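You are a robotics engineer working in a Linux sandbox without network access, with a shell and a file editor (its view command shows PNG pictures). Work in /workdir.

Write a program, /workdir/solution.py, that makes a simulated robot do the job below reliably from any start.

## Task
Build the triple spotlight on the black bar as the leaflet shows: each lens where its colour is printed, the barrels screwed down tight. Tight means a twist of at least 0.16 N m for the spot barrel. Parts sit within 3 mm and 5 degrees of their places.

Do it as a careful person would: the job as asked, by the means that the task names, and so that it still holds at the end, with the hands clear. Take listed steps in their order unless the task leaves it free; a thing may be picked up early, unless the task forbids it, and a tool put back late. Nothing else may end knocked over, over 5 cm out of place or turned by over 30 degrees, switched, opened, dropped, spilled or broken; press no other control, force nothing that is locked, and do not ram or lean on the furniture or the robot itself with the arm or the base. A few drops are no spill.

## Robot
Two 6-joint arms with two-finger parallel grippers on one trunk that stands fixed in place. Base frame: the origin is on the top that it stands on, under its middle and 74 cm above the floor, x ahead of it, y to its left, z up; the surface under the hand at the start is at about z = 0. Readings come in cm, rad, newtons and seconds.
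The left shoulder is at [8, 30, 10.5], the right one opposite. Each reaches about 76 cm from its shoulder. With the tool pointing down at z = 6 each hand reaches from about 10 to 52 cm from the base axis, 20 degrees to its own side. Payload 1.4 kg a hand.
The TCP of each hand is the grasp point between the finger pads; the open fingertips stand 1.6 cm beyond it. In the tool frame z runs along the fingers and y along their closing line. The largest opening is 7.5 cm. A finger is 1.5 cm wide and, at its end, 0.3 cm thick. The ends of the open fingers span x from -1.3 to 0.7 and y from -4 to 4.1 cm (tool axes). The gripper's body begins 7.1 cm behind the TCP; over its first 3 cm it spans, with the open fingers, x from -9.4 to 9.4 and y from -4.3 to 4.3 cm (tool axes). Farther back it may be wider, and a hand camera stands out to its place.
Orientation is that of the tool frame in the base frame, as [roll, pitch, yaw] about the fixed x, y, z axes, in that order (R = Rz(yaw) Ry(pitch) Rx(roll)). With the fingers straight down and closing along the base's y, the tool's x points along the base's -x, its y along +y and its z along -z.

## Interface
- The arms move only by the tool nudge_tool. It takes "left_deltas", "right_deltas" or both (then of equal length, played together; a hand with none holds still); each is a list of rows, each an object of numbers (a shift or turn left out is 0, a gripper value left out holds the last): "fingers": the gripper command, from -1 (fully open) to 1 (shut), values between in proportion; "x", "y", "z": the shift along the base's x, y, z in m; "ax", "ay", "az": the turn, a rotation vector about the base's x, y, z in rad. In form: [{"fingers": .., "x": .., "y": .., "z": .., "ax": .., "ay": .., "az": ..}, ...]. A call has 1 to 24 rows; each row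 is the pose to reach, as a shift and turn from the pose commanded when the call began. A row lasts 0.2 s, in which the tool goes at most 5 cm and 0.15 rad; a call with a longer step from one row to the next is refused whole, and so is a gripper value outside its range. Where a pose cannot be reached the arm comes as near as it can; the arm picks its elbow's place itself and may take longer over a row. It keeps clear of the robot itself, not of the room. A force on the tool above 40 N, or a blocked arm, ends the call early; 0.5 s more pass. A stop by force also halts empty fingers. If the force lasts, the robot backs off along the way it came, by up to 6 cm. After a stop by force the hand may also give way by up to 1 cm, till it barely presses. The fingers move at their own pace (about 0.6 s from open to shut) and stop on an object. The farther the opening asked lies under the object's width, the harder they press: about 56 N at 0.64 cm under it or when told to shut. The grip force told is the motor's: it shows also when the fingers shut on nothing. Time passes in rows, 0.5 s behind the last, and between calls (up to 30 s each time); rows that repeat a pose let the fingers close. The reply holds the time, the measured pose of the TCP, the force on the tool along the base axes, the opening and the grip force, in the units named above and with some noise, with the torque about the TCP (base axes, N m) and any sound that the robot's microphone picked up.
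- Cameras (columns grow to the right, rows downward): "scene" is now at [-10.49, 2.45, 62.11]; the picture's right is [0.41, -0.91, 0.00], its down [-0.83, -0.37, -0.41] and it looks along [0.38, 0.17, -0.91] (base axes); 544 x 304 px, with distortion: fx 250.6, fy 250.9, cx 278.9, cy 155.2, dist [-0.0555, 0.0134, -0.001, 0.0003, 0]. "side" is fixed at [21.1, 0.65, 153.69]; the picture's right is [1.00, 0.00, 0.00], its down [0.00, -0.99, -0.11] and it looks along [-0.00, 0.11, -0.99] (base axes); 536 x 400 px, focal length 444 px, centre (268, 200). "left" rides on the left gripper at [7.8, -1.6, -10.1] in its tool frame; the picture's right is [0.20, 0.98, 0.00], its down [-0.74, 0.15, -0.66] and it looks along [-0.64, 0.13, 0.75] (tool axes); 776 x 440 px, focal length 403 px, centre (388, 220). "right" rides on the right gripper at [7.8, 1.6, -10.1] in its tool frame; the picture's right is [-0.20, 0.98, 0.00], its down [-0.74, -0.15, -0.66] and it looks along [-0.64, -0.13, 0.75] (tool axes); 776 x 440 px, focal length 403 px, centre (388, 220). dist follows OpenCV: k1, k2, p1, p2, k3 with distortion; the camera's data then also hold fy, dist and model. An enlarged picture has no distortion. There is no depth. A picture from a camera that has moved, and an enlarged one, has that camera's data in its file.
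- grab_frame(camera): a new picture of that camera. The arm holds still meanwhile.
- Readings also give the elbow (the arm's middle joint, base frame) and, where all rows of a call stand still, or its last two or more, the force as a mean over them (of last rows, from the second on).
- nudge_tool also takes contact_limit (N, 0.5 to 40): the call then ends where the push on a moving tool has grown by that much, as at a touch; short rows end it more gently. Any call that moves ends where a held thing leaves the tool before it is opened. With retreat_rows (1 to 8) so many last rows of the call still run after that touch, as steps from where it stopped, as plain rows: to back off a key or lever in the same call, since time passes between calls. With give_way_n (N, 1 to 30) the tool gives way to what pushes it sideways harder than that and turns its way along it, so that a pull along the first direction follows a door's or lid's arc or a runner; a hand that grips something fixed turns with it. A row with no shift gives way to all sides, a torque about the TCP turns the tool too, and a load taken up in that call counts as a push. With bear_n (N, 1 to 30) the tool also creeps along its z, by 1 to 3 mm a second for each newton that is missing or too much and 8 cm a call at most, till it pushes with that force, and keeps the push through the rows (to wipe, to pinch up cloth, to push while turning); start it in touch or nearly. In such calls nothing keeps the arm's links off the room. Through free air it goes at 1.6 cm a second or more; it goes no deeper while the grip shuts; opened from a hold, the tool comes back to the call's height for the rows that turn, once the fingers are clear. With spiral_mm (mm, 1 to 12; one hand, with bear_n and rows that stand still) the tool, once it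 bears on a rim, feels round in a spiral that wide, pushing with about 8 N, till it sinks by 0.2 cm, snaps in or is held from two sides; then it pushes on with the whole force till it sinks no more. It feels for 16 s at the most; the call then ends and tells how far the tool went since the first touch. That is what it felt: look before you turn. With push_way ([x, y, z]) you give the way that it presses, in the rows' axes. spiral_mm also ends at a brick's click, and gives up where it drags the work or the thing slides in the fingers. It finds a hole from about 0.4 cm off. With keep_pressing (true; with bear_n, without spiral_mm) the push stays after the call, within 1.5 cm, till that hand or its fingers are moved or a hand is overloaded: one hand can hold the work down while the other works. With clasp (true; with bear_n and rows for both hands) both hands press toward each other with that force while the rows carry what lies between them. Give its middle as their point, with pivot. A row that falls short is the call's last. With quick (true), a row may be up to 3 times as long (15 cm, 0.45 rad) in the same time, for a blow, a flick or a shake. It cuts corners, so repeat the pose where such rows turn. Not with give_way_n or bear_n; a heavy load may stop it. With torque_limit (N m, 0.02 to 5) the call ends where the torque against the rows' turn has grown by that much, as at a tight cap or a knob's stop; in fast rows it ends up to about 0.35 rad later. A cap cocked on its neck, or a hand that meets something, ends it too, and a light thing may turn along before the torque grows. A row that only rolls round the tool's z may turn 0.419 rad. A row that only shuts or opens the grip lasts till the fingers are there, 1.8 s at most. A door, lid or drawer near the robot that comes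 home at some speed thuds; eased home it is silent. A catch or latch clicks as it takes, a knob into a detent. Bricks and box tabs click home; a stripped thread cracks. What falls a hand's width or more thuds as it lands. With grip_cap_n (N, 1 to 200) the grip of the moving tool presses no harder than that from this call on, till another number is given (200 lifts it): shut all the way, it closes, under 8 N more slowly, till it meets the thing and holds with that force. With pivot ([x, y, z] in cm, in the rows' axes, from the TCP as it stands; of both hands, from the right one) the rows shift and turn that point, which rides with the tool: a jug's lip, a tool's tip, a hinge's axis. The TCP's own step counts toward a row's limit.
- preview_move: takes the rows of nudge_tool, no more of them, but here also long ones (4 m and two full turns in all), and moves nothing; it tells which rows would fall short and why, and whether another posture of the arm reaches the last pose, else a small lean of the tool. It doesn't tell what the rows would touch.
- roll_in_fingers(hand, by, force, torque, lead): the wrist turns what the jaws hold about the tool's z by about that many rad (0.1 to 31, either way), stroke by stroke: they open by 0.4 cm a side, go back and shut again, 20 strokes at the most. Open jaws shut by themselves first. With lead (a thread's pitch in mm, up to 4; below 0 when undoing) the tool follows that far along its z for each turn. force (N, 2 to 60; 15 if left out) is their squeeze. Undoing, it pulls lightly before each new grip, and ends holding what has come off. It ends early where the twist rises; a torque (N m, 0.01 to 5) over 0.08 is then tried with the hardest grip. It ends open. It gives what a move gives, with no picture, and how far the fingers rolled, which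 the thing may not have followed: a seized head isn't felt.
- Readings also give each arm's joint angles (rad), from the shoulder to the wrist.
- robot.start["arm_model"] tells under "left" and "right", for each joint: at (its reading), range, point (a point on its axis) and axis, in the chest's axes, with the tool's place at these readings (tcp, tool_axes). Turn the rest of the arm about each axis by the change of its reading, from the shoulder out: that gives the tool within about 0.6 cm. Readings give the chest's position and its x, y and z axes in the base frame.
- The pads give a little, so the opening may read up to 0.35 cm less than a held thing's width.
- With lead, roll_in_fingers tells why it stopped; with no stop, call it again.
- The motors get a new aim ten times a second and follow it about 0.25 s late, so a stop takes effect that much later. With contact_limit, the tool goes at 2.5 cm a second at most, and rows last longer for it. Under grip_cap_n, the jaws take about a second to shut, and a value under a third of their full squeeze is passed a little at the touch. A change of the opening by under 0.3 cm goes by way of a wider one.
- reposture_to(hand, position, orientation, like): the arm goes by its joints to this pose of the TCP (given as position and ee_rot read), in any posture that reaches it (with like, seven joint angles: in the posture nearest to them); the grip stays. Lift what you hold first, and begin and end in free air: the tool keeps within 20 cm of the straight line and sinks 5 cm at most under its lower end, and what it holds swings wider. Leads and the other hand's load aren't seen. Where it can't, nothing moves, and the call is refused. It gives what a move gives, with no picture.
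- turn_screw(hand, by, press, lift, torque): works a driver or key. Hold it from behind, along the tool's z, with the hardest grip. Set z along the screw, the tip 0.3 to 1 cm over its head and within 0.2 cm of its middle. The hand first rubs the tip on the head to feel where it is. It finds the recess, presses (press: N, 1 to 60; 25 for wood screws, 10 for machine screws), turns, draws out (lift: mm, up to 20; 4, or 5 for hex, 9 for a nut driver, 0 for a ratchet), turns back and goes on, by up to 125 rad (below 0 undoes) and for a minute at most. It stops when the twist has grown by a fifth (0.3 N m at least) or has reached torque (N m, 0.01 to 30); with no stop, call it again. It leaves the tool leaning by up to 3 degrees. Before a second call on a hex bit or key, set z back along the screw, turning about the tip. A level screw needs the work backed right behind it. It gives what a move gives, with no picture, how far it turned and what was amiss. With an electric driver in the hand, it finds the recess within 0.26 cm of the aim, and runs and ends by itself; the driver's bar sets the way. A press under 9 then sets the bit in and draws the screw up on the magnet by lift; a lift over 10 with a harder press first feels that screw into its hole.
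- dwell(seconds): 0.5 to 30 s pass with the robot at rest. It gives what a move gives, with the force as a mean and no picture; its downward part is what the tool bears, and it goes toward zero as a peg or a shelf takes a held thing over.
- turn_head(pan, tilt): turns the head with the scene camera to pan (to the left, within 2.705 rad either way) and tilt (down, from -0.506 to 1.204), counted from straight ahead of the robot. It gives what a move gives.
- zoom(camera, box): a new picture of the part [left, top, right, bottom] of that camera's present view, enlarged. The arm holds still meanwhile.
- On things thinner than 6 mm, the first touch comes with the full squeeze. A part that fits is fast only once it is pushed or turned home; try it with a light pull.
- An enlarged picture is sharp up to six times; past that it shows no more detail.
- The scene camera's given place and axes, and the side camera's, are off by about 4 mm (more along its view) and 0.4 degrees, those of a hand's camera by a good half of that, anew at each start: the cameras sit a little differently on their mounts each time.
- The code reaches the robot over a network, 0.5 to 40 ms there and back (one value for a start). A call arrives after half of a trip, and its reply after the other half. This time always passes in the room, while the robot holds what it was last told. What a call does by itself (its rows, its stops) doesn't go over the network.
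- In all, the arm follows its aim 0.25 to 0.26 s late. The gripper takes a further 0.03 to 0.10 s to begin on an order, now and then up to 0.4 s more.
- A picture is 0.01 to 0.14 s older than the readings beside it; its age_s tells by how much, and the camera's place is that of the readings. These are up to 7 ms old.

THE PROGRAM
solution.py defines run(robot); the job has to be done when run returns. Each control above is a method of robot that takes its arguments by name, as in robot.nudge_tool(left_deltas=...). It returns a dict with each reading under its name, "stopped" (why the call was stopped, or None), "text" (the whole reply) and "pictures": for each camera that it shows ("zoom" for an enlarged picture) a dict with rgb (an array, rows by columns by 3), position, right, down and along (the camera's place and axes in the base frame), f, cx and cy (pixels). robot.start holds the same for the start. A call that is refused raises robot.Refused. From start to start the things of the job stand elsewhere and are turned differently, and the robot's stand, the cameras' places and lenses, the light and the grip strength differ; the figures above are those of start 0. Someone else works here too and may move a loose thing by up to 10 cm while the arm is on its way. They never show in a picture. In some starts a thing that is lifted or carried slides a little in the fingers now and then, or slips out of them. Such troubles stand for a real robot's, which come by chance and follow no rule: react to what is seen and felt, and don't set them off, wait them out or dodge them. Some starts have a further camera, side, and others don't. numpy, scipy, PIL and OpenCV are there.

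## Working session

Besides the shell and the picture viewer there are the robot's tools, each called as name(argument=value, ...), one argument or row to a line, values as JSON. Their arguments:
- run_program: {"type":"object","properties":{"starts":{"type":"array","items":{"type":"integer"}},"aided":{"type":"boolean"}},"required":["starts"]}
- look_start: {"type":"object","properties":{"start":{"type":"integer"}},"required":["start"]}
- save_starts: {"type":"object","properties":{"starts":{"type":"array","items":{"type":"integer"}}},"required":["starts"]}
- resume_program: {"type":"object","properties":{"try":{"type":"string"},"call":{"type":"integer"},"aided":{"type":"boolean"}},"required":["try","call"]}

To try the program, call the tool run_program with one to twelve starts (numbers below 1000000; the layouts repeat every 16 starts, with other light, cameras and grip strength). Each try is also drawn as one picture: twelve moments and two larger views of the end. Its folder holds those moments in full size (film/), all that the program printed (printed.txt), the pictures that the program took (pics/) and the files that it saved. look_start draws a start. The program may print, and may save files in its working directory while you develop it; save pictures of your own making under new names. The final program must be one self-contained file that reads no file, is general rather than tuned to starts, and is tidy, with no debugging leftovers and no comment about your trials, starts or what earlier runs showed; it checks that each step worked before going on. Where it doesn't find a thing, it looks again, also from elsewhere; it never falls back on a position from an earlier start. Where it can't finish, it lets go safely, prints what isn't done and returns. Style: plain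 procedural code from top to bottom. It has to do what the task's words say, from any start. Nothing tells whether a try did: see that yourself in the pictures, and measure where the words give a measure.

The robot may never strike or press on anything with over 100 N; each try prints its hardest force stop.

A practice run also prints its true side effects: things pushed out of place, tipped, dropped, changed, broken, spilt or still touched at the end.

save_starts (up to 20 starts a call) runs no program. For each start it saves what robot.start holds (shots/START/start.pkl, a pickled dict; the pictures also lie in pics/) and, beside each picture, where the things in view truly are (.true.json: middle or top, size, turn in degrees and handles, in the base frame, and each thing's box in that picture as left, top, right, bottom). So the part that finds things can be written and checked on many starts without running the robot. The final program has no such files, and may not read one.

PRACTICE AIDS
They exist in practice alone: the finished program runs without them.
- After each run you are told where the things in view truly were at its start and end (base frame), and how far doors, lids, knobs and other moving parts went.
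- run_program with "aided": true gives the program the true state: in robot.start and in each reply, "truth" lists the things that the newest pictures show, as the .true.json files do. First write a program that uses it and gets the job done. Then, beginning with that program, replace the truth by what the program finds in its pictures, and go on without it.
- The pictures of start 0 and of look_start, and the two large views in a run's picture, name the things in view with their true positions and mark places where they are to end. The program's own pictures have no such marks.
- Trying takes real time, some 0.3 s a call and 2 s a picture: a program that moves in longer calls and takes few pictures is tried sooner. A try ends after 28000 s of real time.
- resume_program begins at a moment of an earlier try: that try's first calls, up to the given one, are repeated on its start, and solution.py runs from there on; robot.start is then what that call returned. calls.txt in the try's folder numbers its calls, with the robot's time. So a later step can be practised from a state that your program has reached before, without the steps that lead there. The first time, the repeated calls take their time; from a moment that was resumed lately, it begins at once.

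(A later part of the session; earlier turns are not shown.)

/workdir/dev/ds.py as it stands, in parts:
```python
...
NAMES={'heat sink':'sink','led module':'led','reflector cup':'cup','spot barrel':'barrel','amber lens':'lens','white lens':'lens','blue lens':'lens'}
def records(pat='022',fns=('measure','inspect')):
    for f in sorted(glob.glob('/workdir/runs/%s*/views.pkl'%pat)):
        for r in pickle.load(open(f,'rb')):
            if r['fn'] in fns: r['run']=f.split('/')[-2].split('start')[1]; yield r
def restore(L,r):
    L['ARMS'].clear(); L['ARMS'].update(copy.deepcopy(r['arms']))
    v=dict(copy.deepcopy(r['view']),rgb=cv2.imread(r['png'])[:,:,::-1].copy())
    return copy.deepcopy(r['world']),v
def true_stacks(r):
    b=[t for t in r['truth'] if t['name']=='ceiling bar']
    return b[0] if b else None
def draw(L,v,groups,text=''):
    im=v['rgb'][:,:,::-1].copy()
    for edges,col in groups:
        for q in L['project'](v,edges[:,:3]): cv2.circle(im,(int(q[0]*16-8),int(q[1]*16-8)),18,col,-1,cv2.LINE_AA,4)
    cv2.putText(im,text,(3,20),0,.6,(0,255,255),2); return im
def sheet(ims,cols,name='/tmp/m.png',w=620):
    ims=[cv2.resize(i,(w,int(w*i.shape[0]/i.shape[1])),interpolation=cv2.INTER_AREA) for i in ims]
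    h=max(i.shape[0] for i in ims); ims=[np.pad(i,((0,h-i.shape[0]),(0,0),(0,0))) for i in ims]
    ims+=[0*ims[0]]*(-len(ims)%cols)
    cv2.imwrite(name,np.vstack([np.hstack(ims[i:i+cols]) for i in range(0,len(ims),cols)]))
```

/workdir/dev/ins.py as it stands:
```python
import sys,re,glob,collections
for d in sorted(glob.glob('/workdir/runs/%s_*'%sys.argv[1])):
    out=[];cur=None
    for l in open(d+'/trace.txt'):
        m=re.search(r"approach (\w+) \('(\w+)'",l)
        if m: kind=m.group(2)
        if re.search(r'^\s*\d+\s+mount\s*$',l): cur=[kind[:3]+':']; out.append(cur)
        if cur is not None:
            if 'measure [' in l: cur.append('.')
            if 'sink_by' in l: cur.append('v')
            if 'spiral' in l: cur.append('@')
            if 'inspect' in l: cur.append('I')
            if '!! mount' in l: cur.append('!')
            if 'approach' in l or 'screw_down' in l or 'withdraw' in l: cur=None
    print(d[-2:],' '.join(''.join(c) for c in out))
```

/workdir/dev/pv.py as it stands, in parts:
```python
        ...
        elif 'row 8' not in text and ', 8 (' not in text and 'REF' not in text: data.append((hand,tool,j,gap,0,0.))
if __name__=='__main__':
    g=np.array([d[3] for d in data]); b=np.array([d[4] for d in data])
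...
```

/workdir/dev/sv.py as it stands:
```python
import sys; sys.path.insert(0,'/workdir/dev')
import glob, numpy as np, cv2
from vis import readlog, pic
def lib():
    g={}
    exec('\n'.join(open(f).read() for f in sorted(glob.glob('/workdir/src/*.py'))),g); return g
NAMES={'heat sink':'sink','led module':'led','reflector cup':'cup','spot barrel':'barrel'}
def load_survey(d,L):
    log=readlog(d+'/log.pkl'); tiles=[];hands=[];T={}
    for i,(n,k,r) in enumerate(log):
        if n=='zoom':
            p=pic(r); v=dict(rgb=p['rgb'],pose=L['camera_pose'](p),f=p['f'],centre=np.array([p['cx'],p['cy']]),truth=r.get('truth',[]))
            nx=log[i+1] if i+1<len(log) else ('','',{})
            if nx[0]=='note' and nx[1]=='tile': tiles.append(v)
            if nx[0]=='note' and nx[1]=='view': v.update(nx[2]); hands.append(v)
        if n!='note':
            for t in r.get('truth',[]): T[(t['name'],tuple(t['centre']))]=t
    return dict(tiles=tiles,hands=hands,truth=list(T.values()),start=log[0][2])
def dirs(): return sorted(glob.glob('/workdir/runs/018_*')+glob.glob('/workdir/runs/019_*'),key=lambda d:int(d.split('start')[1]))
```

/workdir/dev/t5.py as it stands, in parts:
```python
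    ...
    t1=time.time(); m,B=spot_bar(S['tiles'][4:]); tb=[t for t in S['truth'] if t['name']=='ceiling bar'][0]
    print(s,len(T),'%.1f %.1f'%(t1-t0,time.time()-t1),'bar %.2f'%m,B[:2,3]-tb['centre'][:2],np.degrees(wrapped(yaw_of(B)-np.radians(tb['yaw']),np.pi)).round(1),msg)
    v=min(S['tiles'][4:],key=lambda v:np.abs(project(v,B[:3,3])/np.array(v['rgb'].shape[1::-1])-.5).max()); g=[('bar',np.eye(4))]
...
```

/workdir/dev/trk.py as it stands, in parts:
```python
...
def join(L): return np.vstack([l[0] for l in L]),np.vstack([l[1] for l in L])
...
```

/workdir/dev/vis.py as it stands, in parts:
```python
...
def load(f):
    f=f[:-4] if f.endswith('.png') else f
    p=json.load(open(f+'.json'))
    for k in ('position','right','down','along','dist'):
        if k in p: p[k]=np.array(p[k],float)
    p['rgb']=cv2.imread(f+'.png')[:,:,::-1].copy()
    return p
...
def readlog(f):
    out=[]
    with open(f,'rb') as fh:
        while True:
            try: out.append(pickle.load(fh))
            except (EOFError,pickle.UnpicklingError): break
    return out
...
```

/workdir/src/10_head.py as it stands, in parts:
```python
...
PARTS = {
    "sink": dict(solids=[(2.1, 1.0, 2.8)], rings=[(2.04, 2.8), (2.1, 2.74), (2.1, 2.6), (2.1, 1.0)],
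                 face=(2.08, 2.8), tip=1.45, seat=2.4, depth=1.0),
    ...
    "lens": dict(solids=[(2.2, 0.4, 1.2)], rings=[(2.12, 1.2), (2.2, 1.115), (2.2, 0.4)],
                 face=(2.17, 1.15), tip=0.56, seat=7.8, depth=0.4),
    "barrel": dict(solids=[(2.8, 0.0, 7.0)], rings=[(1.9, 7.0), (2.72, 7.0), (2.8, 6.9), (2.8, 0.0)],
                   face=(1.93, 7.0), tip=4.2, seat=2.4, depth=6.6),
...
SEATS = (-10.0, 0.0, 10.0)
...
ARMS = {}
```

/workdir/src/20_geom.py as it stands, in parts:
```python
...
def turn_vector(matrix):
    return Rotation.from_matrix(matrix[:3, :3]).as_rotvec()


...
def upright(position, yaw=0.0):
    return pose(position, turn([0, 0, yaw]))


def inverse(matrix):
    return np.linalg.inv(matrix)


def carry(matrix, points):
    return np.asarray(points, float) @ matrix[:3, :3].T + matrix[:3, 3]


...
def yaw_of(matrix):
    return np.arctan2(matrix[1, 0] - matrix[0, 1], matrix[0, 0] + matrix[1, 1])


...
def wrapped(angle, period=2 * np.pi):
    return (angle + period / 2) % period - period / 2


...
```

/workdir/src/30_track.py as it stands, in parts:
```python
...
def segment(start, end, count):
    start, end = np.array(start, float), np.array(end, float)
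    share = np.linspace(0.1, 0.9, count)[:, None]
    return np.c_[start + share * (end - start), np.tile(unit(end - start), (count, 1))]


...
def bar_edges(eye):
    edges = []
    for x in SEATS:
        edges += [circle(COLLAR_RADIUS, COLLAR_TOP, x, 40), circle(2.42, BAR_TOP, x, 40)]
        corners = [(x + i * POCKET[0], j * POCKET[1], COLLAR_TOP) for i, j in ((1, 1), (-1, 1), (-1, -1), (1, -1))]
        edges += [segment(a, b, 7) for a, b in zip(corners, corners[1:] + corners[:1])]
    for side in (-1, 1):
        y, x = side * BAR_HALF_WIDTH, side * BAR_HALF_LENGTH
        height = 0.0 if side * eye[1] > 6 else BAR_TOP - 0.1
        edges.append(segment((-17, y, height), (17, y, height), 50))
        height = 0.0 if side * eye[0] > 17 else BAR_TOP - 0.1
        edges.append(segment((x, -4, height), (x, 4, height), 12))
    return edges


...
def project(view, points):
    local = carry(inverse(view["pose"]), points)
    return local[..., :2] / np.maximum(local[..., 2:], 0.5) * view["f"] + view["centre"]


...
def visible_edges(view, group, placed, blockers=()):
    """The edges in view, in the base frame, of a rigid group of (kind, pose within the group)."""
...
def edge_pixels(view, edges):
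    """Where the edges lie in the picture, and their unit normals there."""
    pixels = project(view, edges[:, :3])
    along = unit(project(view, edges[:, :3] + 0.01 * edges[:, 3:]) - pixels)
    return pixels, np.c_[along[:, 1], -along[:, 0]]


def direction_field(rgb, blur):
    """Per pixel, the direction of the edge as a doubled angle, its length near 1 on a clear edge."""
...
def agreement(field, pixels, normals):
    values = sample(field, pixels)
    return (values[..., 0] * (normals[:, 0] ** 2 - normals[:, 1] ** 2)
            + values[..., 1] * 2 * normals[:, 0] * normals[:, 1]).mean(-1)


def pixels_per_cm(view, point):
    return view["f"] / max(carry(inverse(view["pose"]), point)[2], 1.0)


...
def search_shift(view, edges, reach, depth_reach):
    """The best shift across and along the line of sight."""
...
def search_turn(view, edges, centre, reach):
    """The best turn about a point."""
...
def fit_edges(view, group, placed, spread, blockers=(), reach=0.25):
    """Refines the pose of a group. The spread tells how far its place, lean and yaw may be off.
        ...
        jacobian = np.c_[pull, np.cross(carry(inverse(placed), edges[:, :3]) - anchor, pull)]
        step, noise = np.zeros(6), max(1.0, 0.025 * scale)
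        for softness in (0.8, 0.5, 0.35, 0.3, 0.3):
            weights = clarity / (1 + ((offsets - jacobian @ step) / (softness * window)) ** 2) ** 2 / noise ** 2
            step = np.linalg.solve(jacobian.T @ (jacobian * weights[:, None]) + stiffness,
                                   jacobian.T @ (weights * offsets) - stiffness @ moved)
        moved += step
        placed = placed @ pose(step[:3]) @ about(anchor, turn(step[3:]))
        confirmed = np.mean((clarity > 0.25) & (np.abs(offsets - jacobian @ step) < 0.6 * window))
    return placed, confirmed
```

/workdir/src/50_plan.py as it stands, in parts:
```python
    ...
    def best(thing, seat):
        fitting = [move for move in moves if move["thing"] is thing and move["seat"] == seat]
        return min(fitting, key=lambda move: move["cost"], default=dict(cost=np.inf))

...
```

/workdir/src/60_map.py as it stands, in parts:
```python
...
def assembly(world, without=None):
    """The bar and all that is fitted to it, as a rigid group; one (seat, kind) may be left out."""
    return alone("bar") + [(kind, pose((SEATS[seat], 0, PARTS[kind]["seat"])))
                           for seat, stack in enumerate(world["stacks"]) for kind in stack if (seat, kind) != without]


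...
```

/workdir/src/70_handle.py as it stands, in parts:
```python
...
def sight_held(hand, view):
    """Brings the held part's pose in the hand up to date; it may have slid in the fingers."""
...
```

```bash
cd /workdir; cp -r src /tmp/src_022; cp -r src dev/src_022; python3 - <<'E'
import re
p='src/10_head.py'; s=open(p).read()
s=s.replace("rings=[(2.04, 2.8), (2.1, 2.74), (2.1, 2.6), (2.1, 1.0)]","rings=[(2.04, 2.8), (2.1, 2.74), (2.1, 1.0)]")
s=s.replace("rings=[(1.9, 7.0), (2.72, 7.0)","rings=[(1.93, 7.0), (2.72, 7.0)")
s=s.replace("tip=0.56, seat=7.8","tip=0.76, seat=7.8")
open(p,'w').write(s)
p='src/30_track.py'; s=open(p).read()
s=s.replace("np.abs(offsets - jacobian @ step) < 0.6 * window))","np.abs(offsets - jacobian @ step) < max(1.3, 0.04 * scale)))")
open(p,'w').write(s)
E
cat > dev/c2.py <<'E'
from ds import *
import collections,time
L=lib(); globals().update({k:v for k,v in L.items() if not k.startswith('__')})
np.set_printoptions(precision=1,suppress=True,linewidth=200)
H={'sink':1.8,'led':.6,'cup':1.15,'lens':.6,'barrel':3.5}
def setup(r):
    w,v=restore(L,r); h=r['hand']; held=ARMS[h]['held']; seat=r['args']['seat']
    if r['fn']=='measure':
        P=sight_held(h,v); return w,v,assembly(w),[(held['kind'],P)],seat
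    k=r['args']['kind']; return w,v,assembly(w,(seat,k))+[(k,r['args']['local'])],[],seat
def truth_err(r,bar,blockers):
    if not blockers: return np.nan
    kind,P=blockers[0]; c=carry(P,(0,0,H[kind]))
    tb=[t for t in r['truth'] if t['name']=='ceiling bar']; tp=[t for t in r['truth'] if NAMES.get(t['name'])==kind]
    if not tb or not tp: return np.nan
    tp=min(tp,key=lambda t:np.linalg.norm(np.array(t['centre'])-c))
    yaw=np.radians(tb[0]['yaw']); yaw+=np.pi*np.round(wrapped(yaw_of(bar)-yaw)/np.pi)
    B=upright(np.array(tb[0]['centre'])*[1,1,0],yaw)
    return np.linalg.norm(carry(inverse(bar),c)-carry(inverse(B),tp['centre']))
def old(v,group,bar,blockers,seat,reach=2.5):
    middle = carry(bar, (SEATS[seat], 0, max(local[2, 3] for _, local in group) + 1.0))
    edges = visible_edges(v, group, bar, blockers)
    shift = search_shift(v, edges[np.linalg.norm(edges[:, :2] - middle[:2], axis=1) < 5.5], reach, min(reach, 1.8))
    bar = shift @ bar
    bar = search_turn(v, visible_edges(v, group, bar, blockers), carry(shift, middle), 0.1) @ bar
    return fit_edges(v, group, bar, (2, 0.05, 0.08), blockers, 0.4)
def moves_of(x,centre):
    M=np.tile(np.eye(4),(len(x),1,1)); M[:,:3,:3]=Rotation.from_rotvec(x[:,3:]).as_matrix(); M[:,:3,3]=x[:,:3]+centre-M[:,:3,:3]@centre; return M
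def score(v,edges,M,blur):
    field=direction_field(v['rgb'],max(1.0,blur*pixels_per_cm(v,edges[:,:3].mean(0))))
    normals=edge_pixels(v,edges)[1]; out=[]
    for some in np.array_split(M,len(M)//2000+1):
        pts=edges[:,:3]@some[:,:3,:3].transpose(0,2,1)+some[:,None,:3,3]
        out.append(agreement(field,project(v,pts),normals))
    return np.concatenate(out)
def anneal(v,group,bar,blockers,seat,reach=2.5,N=30000,keep=200,K=4,seed=0,blurs=(0.25,0.18,0.13,0.09,0.06)):
    rng=np.random.default_rng(seed)
    centre=carry(bar,(SEATS[seat],0,4.))
    edges=visible_edges(v,group,bar,blockers)
    if len(edges)<20: return bar,0.
    edges=edges[::len(edges)//160+1]
    x=rng.normal(size=(N,6))*[reach/2,reach/2,0.8,.05,.05,.05]
    for b in blurs:
        s=score(v,edges,moves_of(x,centre),b); x=x[np.argsort(-s)[:keep]]; top=x
        x=np.vstack([x,np.repeat(x,30,0)+rng.normal(size=(keep*30,6))*b*np.array([1,1,1,.12,.12,.12])])
    fits=[]; used=[]
    for t in top:
        if len(used)<K and all(np.linalg.norm((t-u)*[1,1,1,8,8,8])>0.5 for u in used):
            used.append(t); fits.append(fit_edges(v,group,moves_of(t[None],centre)[0]@bar,(2,.05,.08),blockers,0.25))
    return max(fits,key=lambda f:f[1])
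if __name__=='__main__':
    R=[r for r in records() if r['args']['reach']>1]; out=[]; part=int(sys.argv[1])
    for i,r in enumerate(R):
        if i%2!=part: continue
        try: w,v,g,bl,seat=setup(r)
        except Setback: print(r['run'],r['n'],'held not seen'); continue
        t=time.time(); a=old(v,g,w['bar'],bl,seat); t1=time.time(); b=anneal(v,g,w['bar'],bl,seat); t2=time.time()
        c=carry(w['bar'],(SEATS[seat],0,4.)); best=max(a,b,key=lambda f:f[1]); D=best[0]@inverse(w['bar'])
        out.append((i,a,b))
        ea,eb=truth_err(r,a[0],bl),truth_err(r,b[0],bl)
        if min(a[1],b[1])<.62 or abs(a[1]-b[1])>.08 or ea>.35 or eb>.35: print(i,r['run'],r['n'],r['caller'],bl[0][0] if bl else '-','old %.2f %.2f new %.2f %.2f'%(a[1],ea,b[1],eb),carry(D,c)-c,np.degrees(turn_vector(D)),'%.1f %.1f'%(t1-t,t2-t1),flush=True)
    pickle.dump(out,open('/tmp/c2_%d.pkl'%part,'wb'))
E
cd dev; (OMP_NUM_THREADS=1 python3 c2.py 0 > /tmp/o0 & OMP_NUM_THREADS=1 python3 c2.py 1 > /tmp/o1; wait); sort -n /tmp/o0 /tmp/o1
```

```text
7 49 314 mount cup old 0.80 0.38 new 0.80 0.39 [-0.1  1.3  0.4] [-0.  -1.  -0.2] 0.3 1.0
9 49 367 mount lens old 0.67 0.23 new 0.73 0.44 [0.1 1.5 0.5] [ 0.5 -1.5  0.2] 0.3 1.0
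10 49 400 mount lens old 0.51 0.62 new 0.74 0.38 [0.  0.2 0.4] [ 0.1 -1.  -0.4] 0.4 0.7
11 49 403 line_up lens old 0.55 0.79 new 0.71 0.32 [-0.3 -0.   0.8] [-1.2 -0.1 -0.5] 0.3 0.8
13 49 478 mount barrel old 0.60 0.21 new 0.61 0.65 [ 0.3 -0.1  0.3] [ 0.8 -2.5 -1. ] 0.4 1.2
15 49 558 screw_down - old 0.50 nan new 0.63 nan [-0.  0. -0.] [ 0.  -0.2 -0. ] 0.3 1.0
17 49 603 screw_down - old 0.42 nan new 0.43 nan [-0.   0.2 -0.1] [ 1.6 -0.4 -2.1] 0.3 0.7
18 49 635 screw_down - old 0.61 nan new 0.64 nan [-0.4  1.8  0.1] [ 3.9 -2.7  0.7] 0.3 1.1
19 49 671 mount barrel old 0.66 0.42 new 0.73 0.11 [-0.4  0.4  0.2] [ 1.5  3.1 -0.4] 0.4 1.1
33 50 313 mount cup old 0.56 0.11 new 0.59 0.12 [-0.2 -0.4  0.6] [-1.5  0.5 -0.2] 0.3 0.8
35 50 363 mount lens old 0.55 0.69 new 0.69 0.27 [0.  0.5 0.3] [ 0.9 -0.2 -1. ] 0.3 0.8
38 50 403 slide_in lens old 0.63 0.20 new 0.59 0.17 [-0.   0.   0.1] [ 1.5 -0.3  0.2] 0.3 0.9
41 50 529 mount barrel old 0.88 0.22 new 0.89 0.44 [ 0.3 -0.6 -0.7] [ 0.5  2.3 -0.2] 0.3 1.1
61 51 277 mount led old 0.68 0.20 new 0.77 0.24 [ 0.1 -0.5  0.3] [-0.8  0.4 -0.4] 0.2 0.9
65 51 442 mount lens old 0.50 1.78 new 0.76 0.13 [-0.1  0.5  0.2] [ 1.1 -0.2 -0.8] 0.3 0.7
75 51 784 mount barrel old 0.74 0.32 new 0.78 0.35 [-0.2  0.3  0.1] [ 1.9 -1.2  0.1] 0.4 1.2
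86 52 347 mount lens old 0.52 1.11 new 0.57 1.01 [-0.5  1.2  0.3] [ 3.  -2.1  3.7] 0.3 0.7
87 52 350 line_up lens old 0.50 0.80 new 0.55 0.75 [-0.1  0.6  0.4] [0.7 1.4 0.6] 0.3 0.7
89 52 440 mount lens old 0.56 0.74 new 0.70 0.16 [ 0.5 -0.9 -0.6] [-0.8 -0.8  2. ] 0.4 1.1
91 52 466 mount lens old 0.60 0.27 new 0.64 0.29 [-0.3  0.6  0.2] [ 1.3 -0.1 -0.8] 0.3 0.9
93 52 499 mount barrel old 0.65 0.47 new 0.63 0.25 [ 0.4 -0.1  0.1] [ 2.1 -2.3  1.2] 0.4 0.7
96 52 603 mount barrel old 0.67 0.56 new 0.68 0.40 [-0.7  1.1  0.4] [ 1.   2.4 -1.7] 0.4 1.2
102 53 110 mount sink old 0.50 1.07 new 0.83 0.11 [ 0.1 -0.4  0.5] [-0.6 -0.7  0.2] 0.2 0.6
103 53 111 mount sink old 0.49 1.08 new 0.83 0.12 [ 0.1 -0.4  0.5] [-0.6 -0.6  0.2] 0.2 0.6
109 53 319 mount cup old 0.70 0.39 new 0.70 0.39 [0.3 0.2 0.7] [-0.4  0.5 -1.3] 0.3 1.0
131 54 627 mount lens old 0.64 0.37 new 0.65 0.37 [-0.2 -0.3 -0.1] [ 0.8 -0.4  1.2] 0.4 0.7
132 54 628 mount lens old 0.64 0.37 new 0.69 0.31 [-0.1 -0.4 -0.1] [2.4 0.3 1.2] 0.4 0.7
133 54 706 mount lens old 0.62 0.31 new 0.62 0.53 [-0.2 -0.3 -0.3] [ 1.5 -0.7  1.2] 0.4 0.9
134 54 707 mount lens old 0.60 0.35 new 0.62 0.24 [-0.2 -0.3 -0.3] [1.7 1.1 0.9] 0.4 0.7
135 54 755 mount lens old 0.62 0.38 new 0.70 0.31 [-0.1 -0.3  0.3] [ 2.9 -0.4  0.8] 0.4 0.7
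137 54 828 mount barrel old 0.70 0.54 new 0.68 0.53 [-0.2 -0.5  0.3] [ 2.1 -0.7 -0.4] 0.4 0.7
138 54 853 mount - old 0.47 nan new 0.63 nan [ 0.  -0.1  0.1] [ 0.2 -0.4 -0. ] 0.4 0.8
140 54 960 slip_over barrel old 0.37 0.52 new 0.38 0.18 [ 0.   0.  -0.1] [-1.2  0.3 -7.6] 0.3 1.1
142 54 1034 line_up barrel old 0.51 0.33 new 0.51 0.14 [-0.   0.1  0.1] [-0.5 -0.2  0.7] 0.4 1.2
143 54 1106 mount barrel old 0.59 0.17 new 0.60 0.17 [ 0.1 -0.3  0.2] [1.2 0.2 0.3] 0.4 1.0
144 54 1109 line_up barrel old 0.52 0.24 new 0.52 0.24 [ 0.1  0.1 -0.2] [0.2 0.3 0.7] 0.4 1.1
145 54 1116 slip_over barrel old 0.51 0.07 new 0.51 0.06 [-0.1  0.   0.2] [-0.6 -0.1 -0.3] 0.3 1.1
146 54 1185 mount barrel old 0.61 0.19 new 0.62 0.18 [-0.1 -0.7 -0. ] [-0.2 -0.   0.2] 0.4 1.1
147 54 1190 slip_over barrel old 0.49 0.09 new 0.49 0.10 [0. 0. 0.] [-0.1  0.2 -0. ] 0.3 1.1
148 54 1261 mount barrel old 0.71 0.43 new 0.72 0.42 [ 0.2 -0.3  0. ] [ 1.1 -2.   0.7] 0.4 1.1
149 54 1264 line_up barrel old 0.47 0.45 new 0.51 0.18 [0.  0.1 0.1] [ 1.   2.3 -5.6] 0.4 1.0
161 57 544 line_up lens old 0.50 0.79 new 0.71 0.16 [ 0. -0. -0.] [-0.1 -0.5  0.3] 0.3 0.9
163 57 606 mount - old 0.56 nan new 0.59 nan [ 0.2  0.3 -1.1] [ 3.2 -4.  -0.9] 0.3 0.8
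164 57 620 mount lens old 0.68 0.35 new 0.72 0.66 [ 0.6 -1.1  0.3] [ 3.7  2.3 -1.9] 0.3 1.0
165 57 646 mount lens old 0.51 0.15 new 0.50 0.22 [-0.4 -0.   0.5] [ 0.1  0.1 -1.3] 0.4 1.1
166 57 647 mount lens old 0.52 0.20 new 0.53 0.26 [-0.3 -0.   0.6] [ 1.1 -1.  -1. ] 0.3 1.0
167 57 699 mount lens old 0.63 0.77 new 0.80 0.10 [ 0.4 -1.  -0.5] [ 1.5  2.3 -4.5] 0.3 1.0
169 57 763 mount barrel old 0.59 2.20 new 0.61 1.11 [-1.1  1.8 -0.4] [ 0.5 -0.8 -1. ] 0.3 1.1
170 57 766 line_up barrel old 0.44 2.50 new 0.61 0.34 [ 0.1 -0.4  1.3] [ 6.5 -1.9  2.2] 0.4 0.9
171 57 814 mount barrel old 0.45 1.97 new 0.58 0.57 [-0.2 -0.1  0.2] [-1.  -0.5 -0.9] 0.4 1.0
172 57 815 mount barrel old 0.50 1.59 new 0.57 0.56 [-0.2 -0.1  0.1] [-1.1 -0.5 -0.9] 0.4 1.0
173 57 863 mount barrel old 0.50 1.43 new 0.56 0.54 [-0.1 -0.1  0.2] [-0.8 -0.4 -1. ] 0.4 1.0
174 57 864 mount barrel old 0.46 1.60 new 0.56 0.56 [-0.1 -0.1  0.2] [-0.9 -0.4 -1. ] 0.4 0.9
175 57 913 mount barrel old 0.72 2.43 new 0.73 2.43 [ 0.3 -1.  -1.1] [-9.2 -0.9 -3.9] 0.3 1.1
176 57 916 line_up barrel old 0.48 0.72 new 0.62 0.29 [-0.1 -0.3  1.7] [ 7.7 -0.2  2.5] 0.3 1.1
180 57 1116 mount barrel old 0.33 4.56 new 0.71 0.09 [0.9 1.2 0.6] [ 1.8 -0.6  0.1] 0.4 0.8
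181 57 1117 mount barrel old 0.34 4.48 new 0.70 0.09 [0.9 1.2 0.6] [ 1.8 -0.6  0.1] 0.4 1.1
182 57 1169 mount barrel old 0.55 0.99 new 0.82 0.08 [ 0.8 -1.7 -0.3] [ 2.4  1.3 -3.8] 0.4 0.7
183 57 1172 line_up barrel old 0.42 0.98 new 0.88 0.06 [-0.1 -0.2  1.3] [-4.  -0.4 -0.2] 0.3 0.9
188 58 120 mount sink old 0.00 0.75 new 0.00 0.75 [0. 0. 0.] [ 0. -0.  0.] 0.0 0.0
189 58 121 mount sink old 0.00 0.75 new 0.00 0.75 [0. 0. 0.] [ 0. -0.  0.] 0.0 0.0
201 59 359 mount cup old 0.75 0.37 new 0.74 0.37 [ 0.1 -0.6  0.2] [-0.7  0.8 -1.2] 0.3 0.7
202 59 383 mount lens old 0.47 1.40 new 0.65 0.23 [0.  0.2 0.2] [-0.6  0.9 -0.5] 0.4 0.8
203 59 420 mount lens old 0.70 0.44 new 0.68 0.34 [ 0.1  0.8 -0.1] [2.7 0.4 0.9] 0.4 0.8
204 59 423 line_up lens old 0.64 0.35 new 0.66 0.38 [0.6 0.5 0.1] [-0.7  0.7  4.5] 0.3 1.1
206 59 551 mount - old 0.56 nan new 0.59 nan [-0.3 -0.2 -0.1] [ 0.1 -0.4 -1.3] 0.3 1.1
208 59 566 mount - old 0.60 nan new 0.61 nan [-0.4  0.1 -0.5] [ 1.5 -0.6 -2.3] 0.3 1.1
216 61 332 mount cup old 0.58 0.69 new 0.79 0.12 [-0.5 -0.9  0.5] [-3.3  0.3  0.3] 0.3 0.9
218 61 378 mount - old 0.58 nan new 0.58 nan [ 0.1 -0.6 -0.3] [-1.9 -1.1 -2. ] 0.3 0.9
```

```bash
cd /workdir/dev; cat > c3.py <<'E'
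from c2 import *
R=[r for r in records() if r['args']['reach']>1]
O={o[0]:o for p in (0,1) for o in pickle.load(open('/tmp/c2_%d.pkl'%p,'rb'))}
ims=[]
for i in map(int,sys.argv[1:]):
    r=R[i]; w,v,g,bl,seat=setup(r); P,c=O[i][2]
    ims.append(draw(L,v,[(visible_edges(v,g,P,bl),(0,255,0))],'%d %s@%d %.2f %s'%(i,r['run'],r['n'],c,[len(s) for s in w['stacks']])))
sheet(ims,2,w=776)
E
OMP_NUM_THREADS=1 python3 c3.py 86 169 171 175 13 164 17 140
```

```text
(no output)
```

View /tmp/m.png

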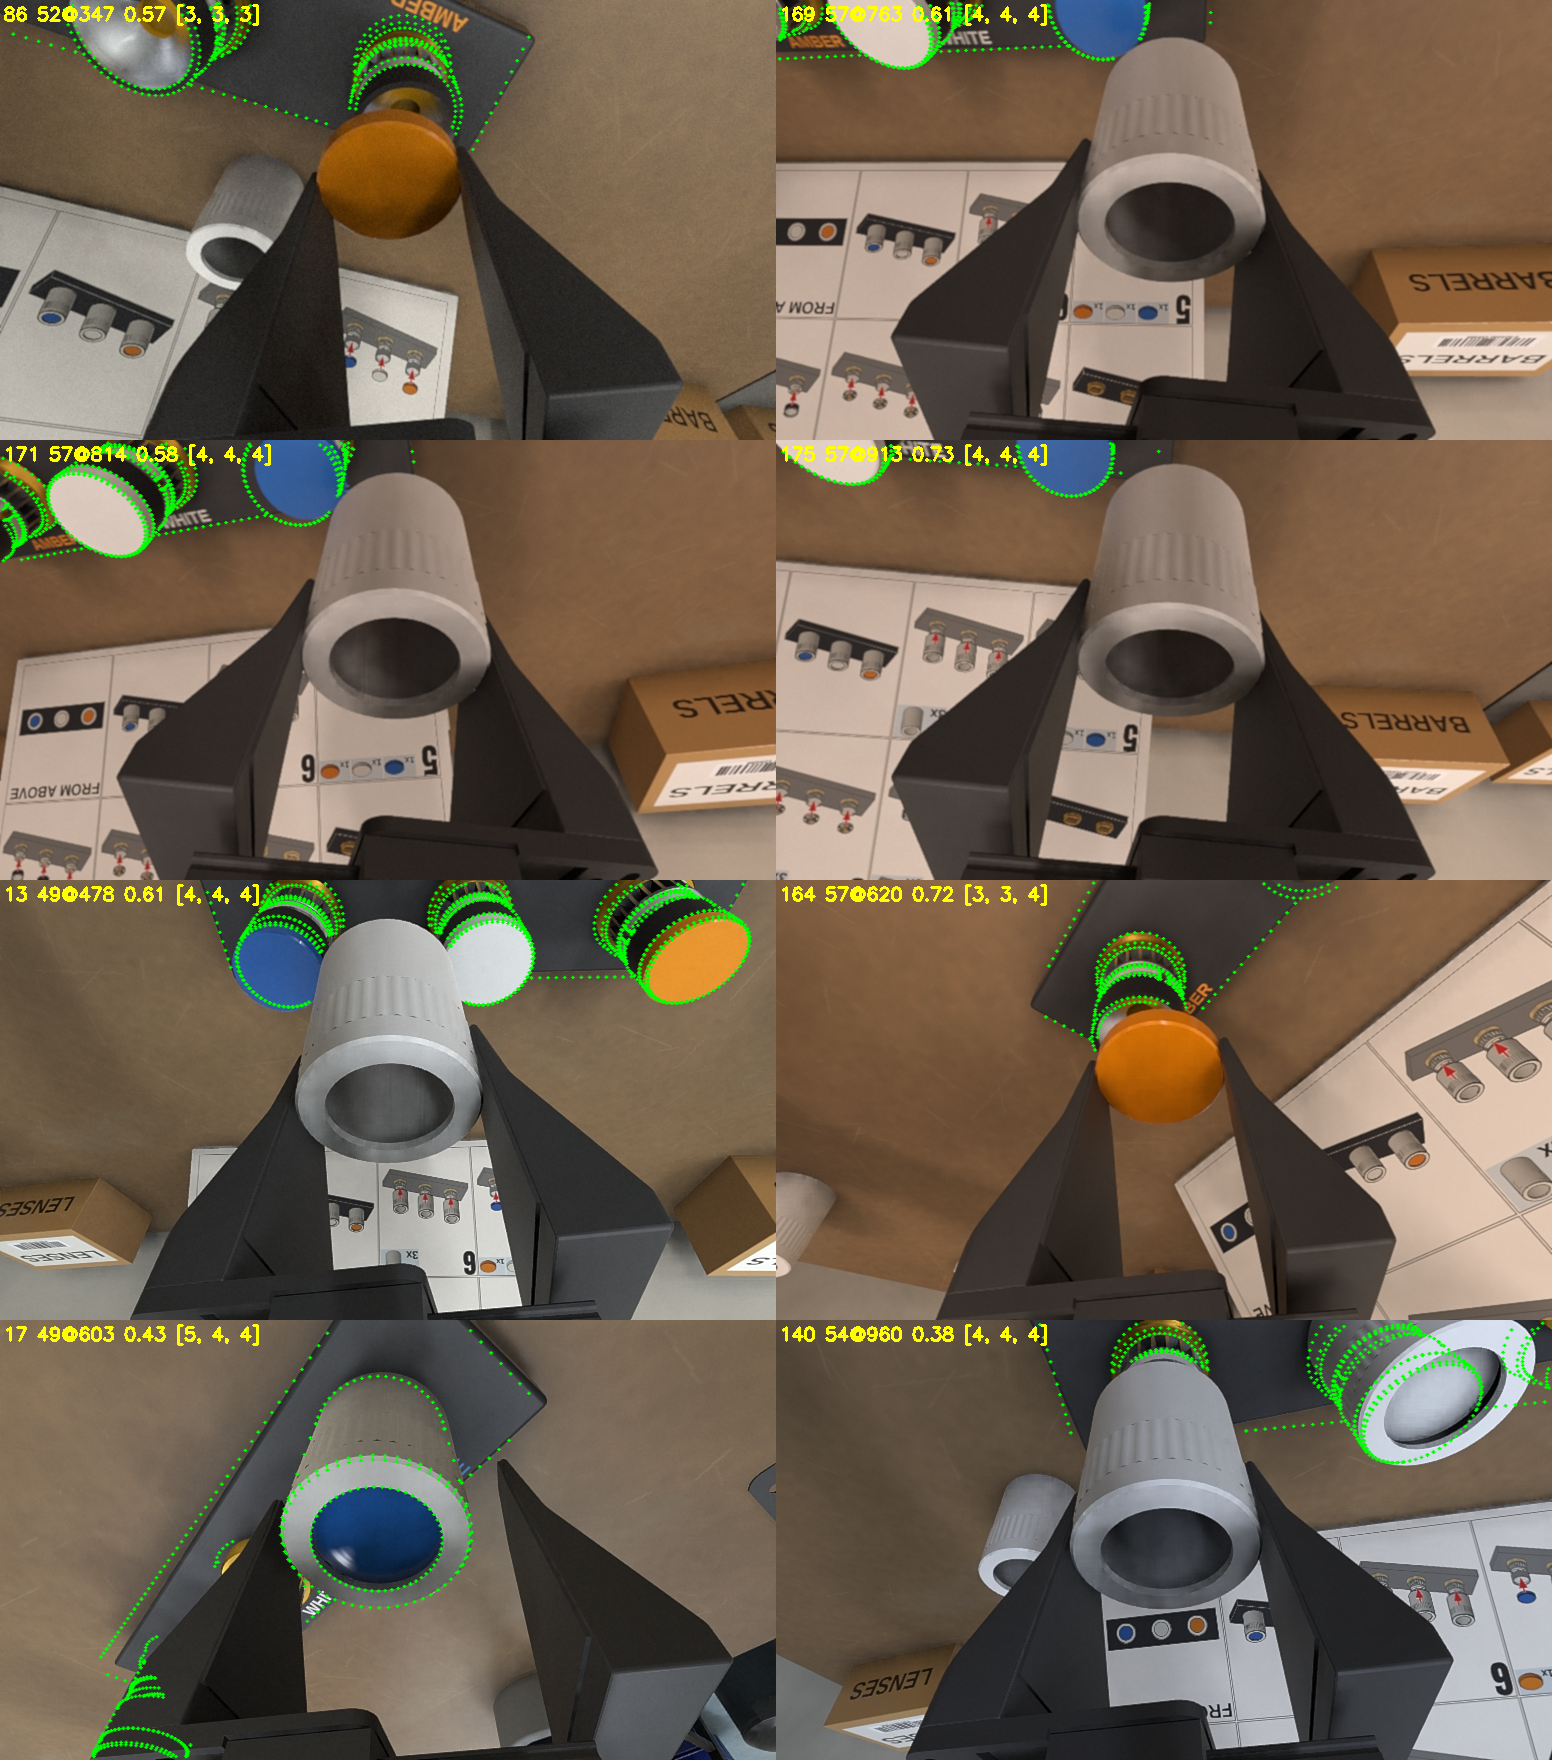

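```bash
cd /workdir; python3 - <<'E'
p='src/30_track.py'; s=open(p).read()
s=s.replace("edges.append(segment((-17, y, height), (17, y, height), 50))","edges.append(segment((-18, y, height), (18, y, height), 100))")
s=s.replace("edges.append(segment((x, -4, height), (x, 4, height), 12))","edges.append(segment((x, -4.2, height), (x, 4.2, height), 24))")
open(p,'w').write(s)
E
cat > dev/c4.py <<'E'
from c2 import *
def thinned(v,edges,cell):
    px=project(v,edges[:,:3])//(cell*pixels_per_cm(v,edges[:,:3].mean(0)))
    return edges[np.unique(px,axis=0,return_index=True)[1]]
def anneal2(v,group,bar,blockers,seat,reach=2.5,N=30000,keep=200,K=4,seed=0,blurs=(0.25,0.18,0.13,0.09,0.06),cell=2.0,revis=True):
    rng=np.random.default_rng(seed)
    centre=carry(bar,(SEATS[seat],0,4.))
    x=rng.normal(size=(N,6))*[reach/2,reach/2,0.8,.05,.05,.05]; best=bar
    for b in blurs:
        edges=visible_edges(v,group,best,blockers)
        if len(edges)<20: return bar,0.
        edges=thinned(v,edges,cell*b); edges=edges[::len(edges)//200+1]
        B=bar@inverse(best); edges=np.c_[carry(B,edges[:,:3]),edges[:,3:]@B[:3,:3].T]
        s=score(v,edges,moves_of(x,centre),b); x=x[np.argsort(-s)[:keep]]; top=x
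        if revis: best=moves_of(x[:1],centre)[0]@bar
        x=np.vstack([x,np.repeat(x,30,0)+rng.normal(size=(keep*30,6))*b*np.array([1,1,1,.12,.12,.12])])
    fits=[]; used=[]
    for t in top:
        if len(used)<K and all(np.linalg.norm((t-u)*[1,1,1,8,8,8])>0.5 for u in used):
            used.append(t); fits.append(fit_edges(v,group,moves_of(t[None],centre)[0]@bar,(2,.05,.08),blockers,0.25))
    return max(fits,key=lambda f:f[1])
if __name__=='__main__':
    R=[r for r in records() if r['args']['reach']>1]; out={}; part=int(sys.argv[1])
    for i,r in enumerate(R):
        if i%2!=part: continue
        try: w,v,g,bl,seat=setup(r)
        except Setback: continue
        F=[anneal2(v,g,w['bar'],bl,seat,seed=s,**o) for s,o in enumerate([dict(revis=False),dict(),dict(cell=3.,blurs=(.35,.25,.18,.13,.09,.06))])]
        out[i]=F; E=[truth_err(r,f[0],bl) for f in F]; C=[f[1] for f in F]
        if min(C)<.6 or np.ptp(C)>.06 or np.nanmax(E+[0])>.4: print(i,r['run'],r['n'],r['caller'],bl[0][0] if bl else '-',' | '.join('%.2f %.2f'%(c,e) for c,e in zip(C,E)),flush=True)
    pickle.dump(out,open('/tmp/c4_%d.pkl'%part,'wb'))
E
cd dev; (OMP_NUM_THREADS=1 python3 c4.py 0 > /tmp/o0 & OMP_NUM_THREADS=1 python3 c4.py 1 > /tmp/o1; wait); sort -n /tmp/o0 /tmp/o1
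```

```text
7 49 314 mount cup 0.77 0.42 | 0.77 0.42 | 0.77 0.43
9 49 367 mount lens 0.72 0.45 | 0.72 0.46 | 0.72 0.46
13 49 478 mount barrel 0.63 0.65 | 0.63 0.65 | 0.62 0.64
14 49 499 screw_down - 0.81 nan | 0.81 nan | 0.74 nan
15 49 558 screw_down - 0.69 nan | 0.68 nan | 0.61 nan
20 49 699 screw_down - 0.77 nan | 0.71 nan | 0.77 nan
33 50 313 mount cup 0.60 0.12 | 0.61 0.12 | 0.60 0.12
38 50 403 slide_in lens 0.62 0.16 | 0.67 0.34 | 0.28 3.07
41 50 529 mount barrel 0.90 1.67 | 0.90 0.35 | 0.90 0.34
42 50 534 slip_over barrel 0.79 0.23 | 0.83 0.30 | 0.54 1.18
53 50 784 line_up barrel 0.76 0.08 | 0.64 0.47 | 0.75 0.08
96 52 603 mount barrel 0.73 0.42 | 0.73 0.42 | 0.73 0.42
131 54 627 mount lens 0.68 0.31 | 0.62 0.37 | 0.63 0.48
135 54 755 mount lens 0.61 0.32 | 0.60 0.21 | 0.68 0.31
137 54 828 mount barrel 0.68 0.51 | 0.68 0.48 | 0.69 0.50
140 54 960 slip_over barrel 0.40 0.66 | 0.38 1.12 | 0.33 1.80
142 54 1034 line_up barrel 0.52 0.12 | 0.42 1.58 | 0.43 0.83
143 54 1106 mount barrel 0.60 0.17 | 0.60 0.16 | 0.60 0.17
144 54 1109 line_up barrel 0.53 0.25 | 0.53 0.25 | 0.52 0.07
145 54 1116 slip_over barrel 0.52 0.12 | 0.52 0.12 | 0.50 0.13
147 54 1190 slip_over barrel 0.50 0.17 | 0.48 0.18 | 0.45 0.80
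148 54 1261 mount barrel 0.70 0.44 | 0.71 0.44 | 0.70 0.44
149 54 1264 line_up barrel 0.57 0.17 | 0.46 0.48 | 0.50 0.33
162 57 591 mount lens 0.68 0.16 | 0.56 1.09 | 0.56 1.13
163 57 606 mount - 0.60 nan | 0.60 nan | 0.56 nan
164 57 620 mount lens 0.72 0.66 | 0.72 0.67 | 0.72 0.67
165 57 646 mount lens 0.58 0.15 | 0.58 0.15 | 0.58 0.15
166 57 647 mount lens 0.56 0.21 | 0.56 0.20 | 0.56 0.21
169 57 763 mount barrel 0.60 1.23 | 0.65 0.78 | 0.66 0.78
170 57 766 line_up barrel 0.59 0.32 | 0.60 0.33 | 0.60 0.31
171 57 814 mount barrel 0.58 0.56 | 0.58 0.35 | 0.59 0.40
172 57 815 mount barrel 0.57 0.54 | 0.58 0.34 | 0.58 0.34
173 57 863 mount barrel 0.58 0.38 | 0.58 0.39 | 0.58 0.39
174 57 864 mount barrel 0.57 0.37 | 0.58 0.41 | 0.57 0.41
175 57 913 mount barrel 0.72 2.41 | 0.72 2.43 | 0.72 2.46
203 59 420 mount lens 0.70 0.34 | 0.69 0.34 | 0.71 0.44
206 59 551 mount - 0.59 nan | 0.61 nan | 0.59 nan
208 59 566 mount - 0.60 nan | 0.59 nan | 0.60 nan
218 61 378 mount - 0.59 nan | 0.59 nan | 0.59 nan
```

```bash
cd /workdir/dev; cat > c5.py <<'E'
from c2 import *
S=collections.defaultdict(list)
for r in records():
    if r['fn']=='measure' and r['caller']=='line_up':
        held=r['arms'][r['hand']]['held']; c=carry(r['view']['tool']@held['pose'],(0,0,H[held['kind']]))
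        tp=[t for t in r['truth'] if NAMES.get(t['name'])==held['kind']]
        if tp: S[held['kind']].append(min(tp,key=lambda t:np.linalg.norm(np.array(t['centre'])-c))['tilt'])
for k,v in S.items(): print(k,sorted(collections.Counter(v).items()))
E
OMP_NUM_THREADS=1 python3 c5.py; cd ..; python3 dev/ins.py 022 | cut -c1-220
```

```text
sink [(0, 19), (1, 64), (2, 30), (3, 5)]
led [(0, 27), (1, 77), (2, 1), (3, 1), (4, 1)]
cup [(0, 8), (1, 80), (2, 10), (3, 1), (7, 1), (9, 1)]
lens [(0, 13), (1, 56), (2, 65), (3, 11), (4, 6), (5, 3)]
barrel [(0, 41), (1, 51), (2, 13), (3, 4), (4, 2), (7, 2), (8, 2)]
49 sin:...v.v.v.I sin:.....v.v.I sin:! sin:...v.v.I led:....v.v.I led:...v.v.I led:.....v.v.I cup:...v.v.v.I cup:.....v.I cup:....v.I len:.....v.v.I len:.....v.I len:.....v.v.v.....@.v.v.I bar:....v...v.I bar:.....v.....
50 sin:....v.v.I sin:..v.v.I sin:....v.v.v.....@.I led:...v.v.I led:..v.v.I led:.....v.v.I cup:...v.I cup:..v.I cup:..v.I len:....v.v.v.I len:.....v.I len:.....v.I bar:..v......v.I bar:..v....v.I bar:.....v.....v.I
51 sin:....v.v.v.I sin:.....v.v.I sin:.....v.v.v.I led:....v.v.I led:.....v.v.v.....@.v.v.I led:.....v.I cup:..v.v.v.I cup:.....v.....@.I cup:....v.I len:! len:.....v.I len:.....v.I len:....v.v.v.I bar:...v......v.I bar:
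52 sin:.....v.v.I sin:...v.v.I sin:...v.v.I led:.....v.v.I led:...v.v.I led:....v.v.I cup:.....v.I cup:....v.I cup:.....v.I len:.! len:.....v.v.v.I len:...v.I len:.....v.v.v.I bar:...v......v.I bar:....v.....v.I bar:...v
53 sin:....v.v.I sin:...v.v.v.I sin:! sin:.....v.v.I led:.....v.v.I led:.....v.v.I led:.....v.v.I cup:.....v.I cup:.....v.I cup:.....v.I len:...v.v.v.I len:.....v.v.I len:.....v.....@.v.I bar:....v...v.I bar:....v...v.I 
54 sin:....v.v.I sin:..v.v.I sin:.....v.v.I led:...v.v.I led:! led:.....v.....@.I led:.....v.v.I cup:....v.v.I cup:...v.I cup:.....v.I len:.....v.I len:.....v....@....v.v.....@.! len:! len:! len:.....v.I len:.....v.....@
57 sin:....v.v.I sin:.....v.v.I sin:.....v....@.I led:.....v.v.I led:....v.v.I led:...v.I cup:...v.I cup:.....v.I cup:.....v.....@.I len:....v.....@...v.! len:.....v.I len:.....v.I len:! len:....v.v.I....v.....@.v.v.I ba
58 sin:....v.v.I sin:...v.v.I sin: sin:.....v.v.v.I led:....v.v.I led:....v.v.v.I
59 sin:.....v.v.I sin:.....v.v.I sin:.....v.v.I led:.....v.v.I led:.....v.I led:.....v.v.v.I cup:.....v.v.I cup:.....v.....@.I cup:...v.I len:...v.v.v.....@.I len:.....v.v.v.I..v.v.v.I....v.v.v...@.v.v.I! len:....v.I..v.
61 sin:.....v.v.I sin:.....v.v.v.I sin:.....v.v.I led:.....v.v.I led:.....v.I led:.....v.v.v.I cup:.....v.....@.I cup:.....v.I cup:.....v.v.v.I!
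62 sin:.....v.v.v.....@.I sin:.....v.v.I sin:.....v.v.v.I led:...v.v.I
63 
```

```bash
cd /workdir/dev; cat > c6.py <<'E'
import sys,glob,numpy as np
from vis import readlog
for d in sorted(glob.glob('/workdir/runs/%s*'%sys.argv[1])):
    log=[e for e in readlog(d+'/log.pkl') if e[0]!='note']; seen={}; out=[]; bar=[]
    for i,(n,k,r) in enumerate(log):
        for t in r.get('truth',[]):
            c=np.array(t['centre'])
            if t['name']=='ceiling bar': bar.append([*c[:2],t['yaw']])
            elif t.get('foot_top_z',[1])[0]<.05:
                L=seen.setdefault(t['name'],[])
                if all(np.linalg.norm(c-o)>1 for o in L):
                    L.append(c)
                    if len(L)>(1 if 'lens' in t['name'] or t['name'] not in('heat sink','led module','reflector cup','spot barrel') else 3): out.append('%s@%d %s'%(t['name'][:9],i,c[:2].round().astype(int).tolist()))
    print(d[-7:],'bar range',np.ptp(bar,axis=0).round(1) if bar else None,out)
E
OMP_NUM_THREADS=1 python3 c6.py 022 | cut -c1-330; grep -h "Looking\|Not done\|built" ../runs/022*/printed.txt | sort | uniq -c | sort -rn
```

```text
start49 bar range [0.1 0.  1. ] ['heat sink@120 [49, -5]']
start50 bar range [0.1 0.1 0. ] ['heat sink@48 [26, 36]']
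start51 bar range [0.  0.1 0. ] ['heat sink@72 [12, -6]', 'reflector@334 [22, 3]', 'reflector@397 [24, 7]', 'white len@476 [7, -59]']
start52 bar range [0. 0. 0.] ['heat sink@121 [22, 9]', 'amber len@382 [7, -58]']
start53 bar range [0.  0.1 0. ] ['heat sink@116 [30, 6]', 'led modul@116 [30, 2]']
start54 bar range [0. 0. 0.] ['led modul@219 [14, 16]', 'white len@611 [30, -48]', 'white len@690 [7, -54]', 'white len@740 [30, -44]', 'spot barr@1013 [7, -54]', 'spot barr@1088 [18, -14]', 'spot barr@1169 [7, -56]', 'spot barr@1244 [40, -34]', 'spot barr@1274 [34, -48]']
start57 bar range [0. 0. 0.] ['heat sink@161 [16, 7]', 'led modul@310 [52, 42]', 'reflector@439 [20, 2]', 'reflector@575 [8, 50]', 'white len@681 [30, -20]', 'spot barr@799 [28, 36]', 'spot barr@897 [38, 44]', 'spot barr@1152 [30, -41]', 'spot barr@1207 [22, -17]']
start58 bar range [0. 0. 0.] ['spot barr@9 [37, -25]', 'heat sink@155 [30, 37]']
start59 bar range [0. 0. 0.] ['reflector@237 [30, 18]', 'supply ca@522 [54, -52]', 'reflector@523 [19, -54]']
start61 bar range [0. 0. 0.] ['heat sink@112 [35, 10]']
start62 bar range [0. 0. 1.] ['heat sink@133 [19, 9]']
start63 bar range [0. 0. 0.] []
     18 Looking again, as the bar is no longer where it was.
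      9 Looking again, as the fingers missed a led.
      8 Looking again, as a barrel does not show on the bar.
      6 The spotlight is built and its barrels are tight.
      6 Looking again, as the colours on the bar could not be read.
      6 Looking again, as a lens is no longer where it was.
      6 Looking again, as a led is no longer where it was.
      3 Looking again, as a sink was lost from sight.
      3 Looking again, as a sink slipped out of the left hand.
      2 Looking again, as the spot chosen for a lens is taken.
      2 Looking again, as the left arm was stopped: stopped in row 12 (left hand): the force on the tool passed its limit at 41 N (the readings are from after the stop) (hand on the robot's body); the commanded pose is now the measured one.
      1 Not done: sink at seat 1, sink at seat 2, sink at seat 3, led at seat 1, led at seat 2, led at seat 3, cup at seat 1, cup at seat 2, cup at seat 3, lens at seat 1, lens at seat 2, lens at seat 3, barrel at seat 1, barrel at seat 2, barrel at seat 3, tightening at seat 1, tightening at seat 2, tightening at seat 3
      1 Not done: lens at seat 3, barrel at seat 1, barrel at seat 2, barrel at seat 3, tightening at seat 1, tightening at seat 2, tightening at seat 3
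      1 Not done: led at seat 2, cup at seat 1, cup at seat 2, cup at seat 3, lens at seat 1, lens at seat 2, lens at seat 3, barrel at seat 1, barrel at seat 2, barrel at seat 3, tightening at seat 1, tightening at seat 2, tightening at seat 3
      1 Not done: led at seat 1, led at seat 3, cup at seat 1, cup at seat 2, cup at seat 3, lens at seat 1, lens at seat 2, lens at seat 3, barrel at seat 1, barrel at seat 2, barrel at seat 3, tightening at seat 1, tightening at seat 2, tightening at seat 3
      1 Not done: barrel at seat 1, barrel at seat 2, barrel at seat 3, tightening at seat 1, tightening at seat 2, tightening at seat 3
      1 Looking again, as the left arm was stopped: stopped in row 12 (left hand): the force on the tool passed its limit at 40 N (the readings are from after the stop) (hand on the robot's body); the commanded pose is now the measured one.
      1 Looking again, as the fingers missed a cup.
      1 Looking again, as a lens would not go into its seat.
      1 Looking again, as a lens does not sit as it should.
      1 Looking again, as a led slipped out of the right hand.
      1 Looking again, as a cup was lost from sight.
      1 Looking again, as a cup does not show on the bar.
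```

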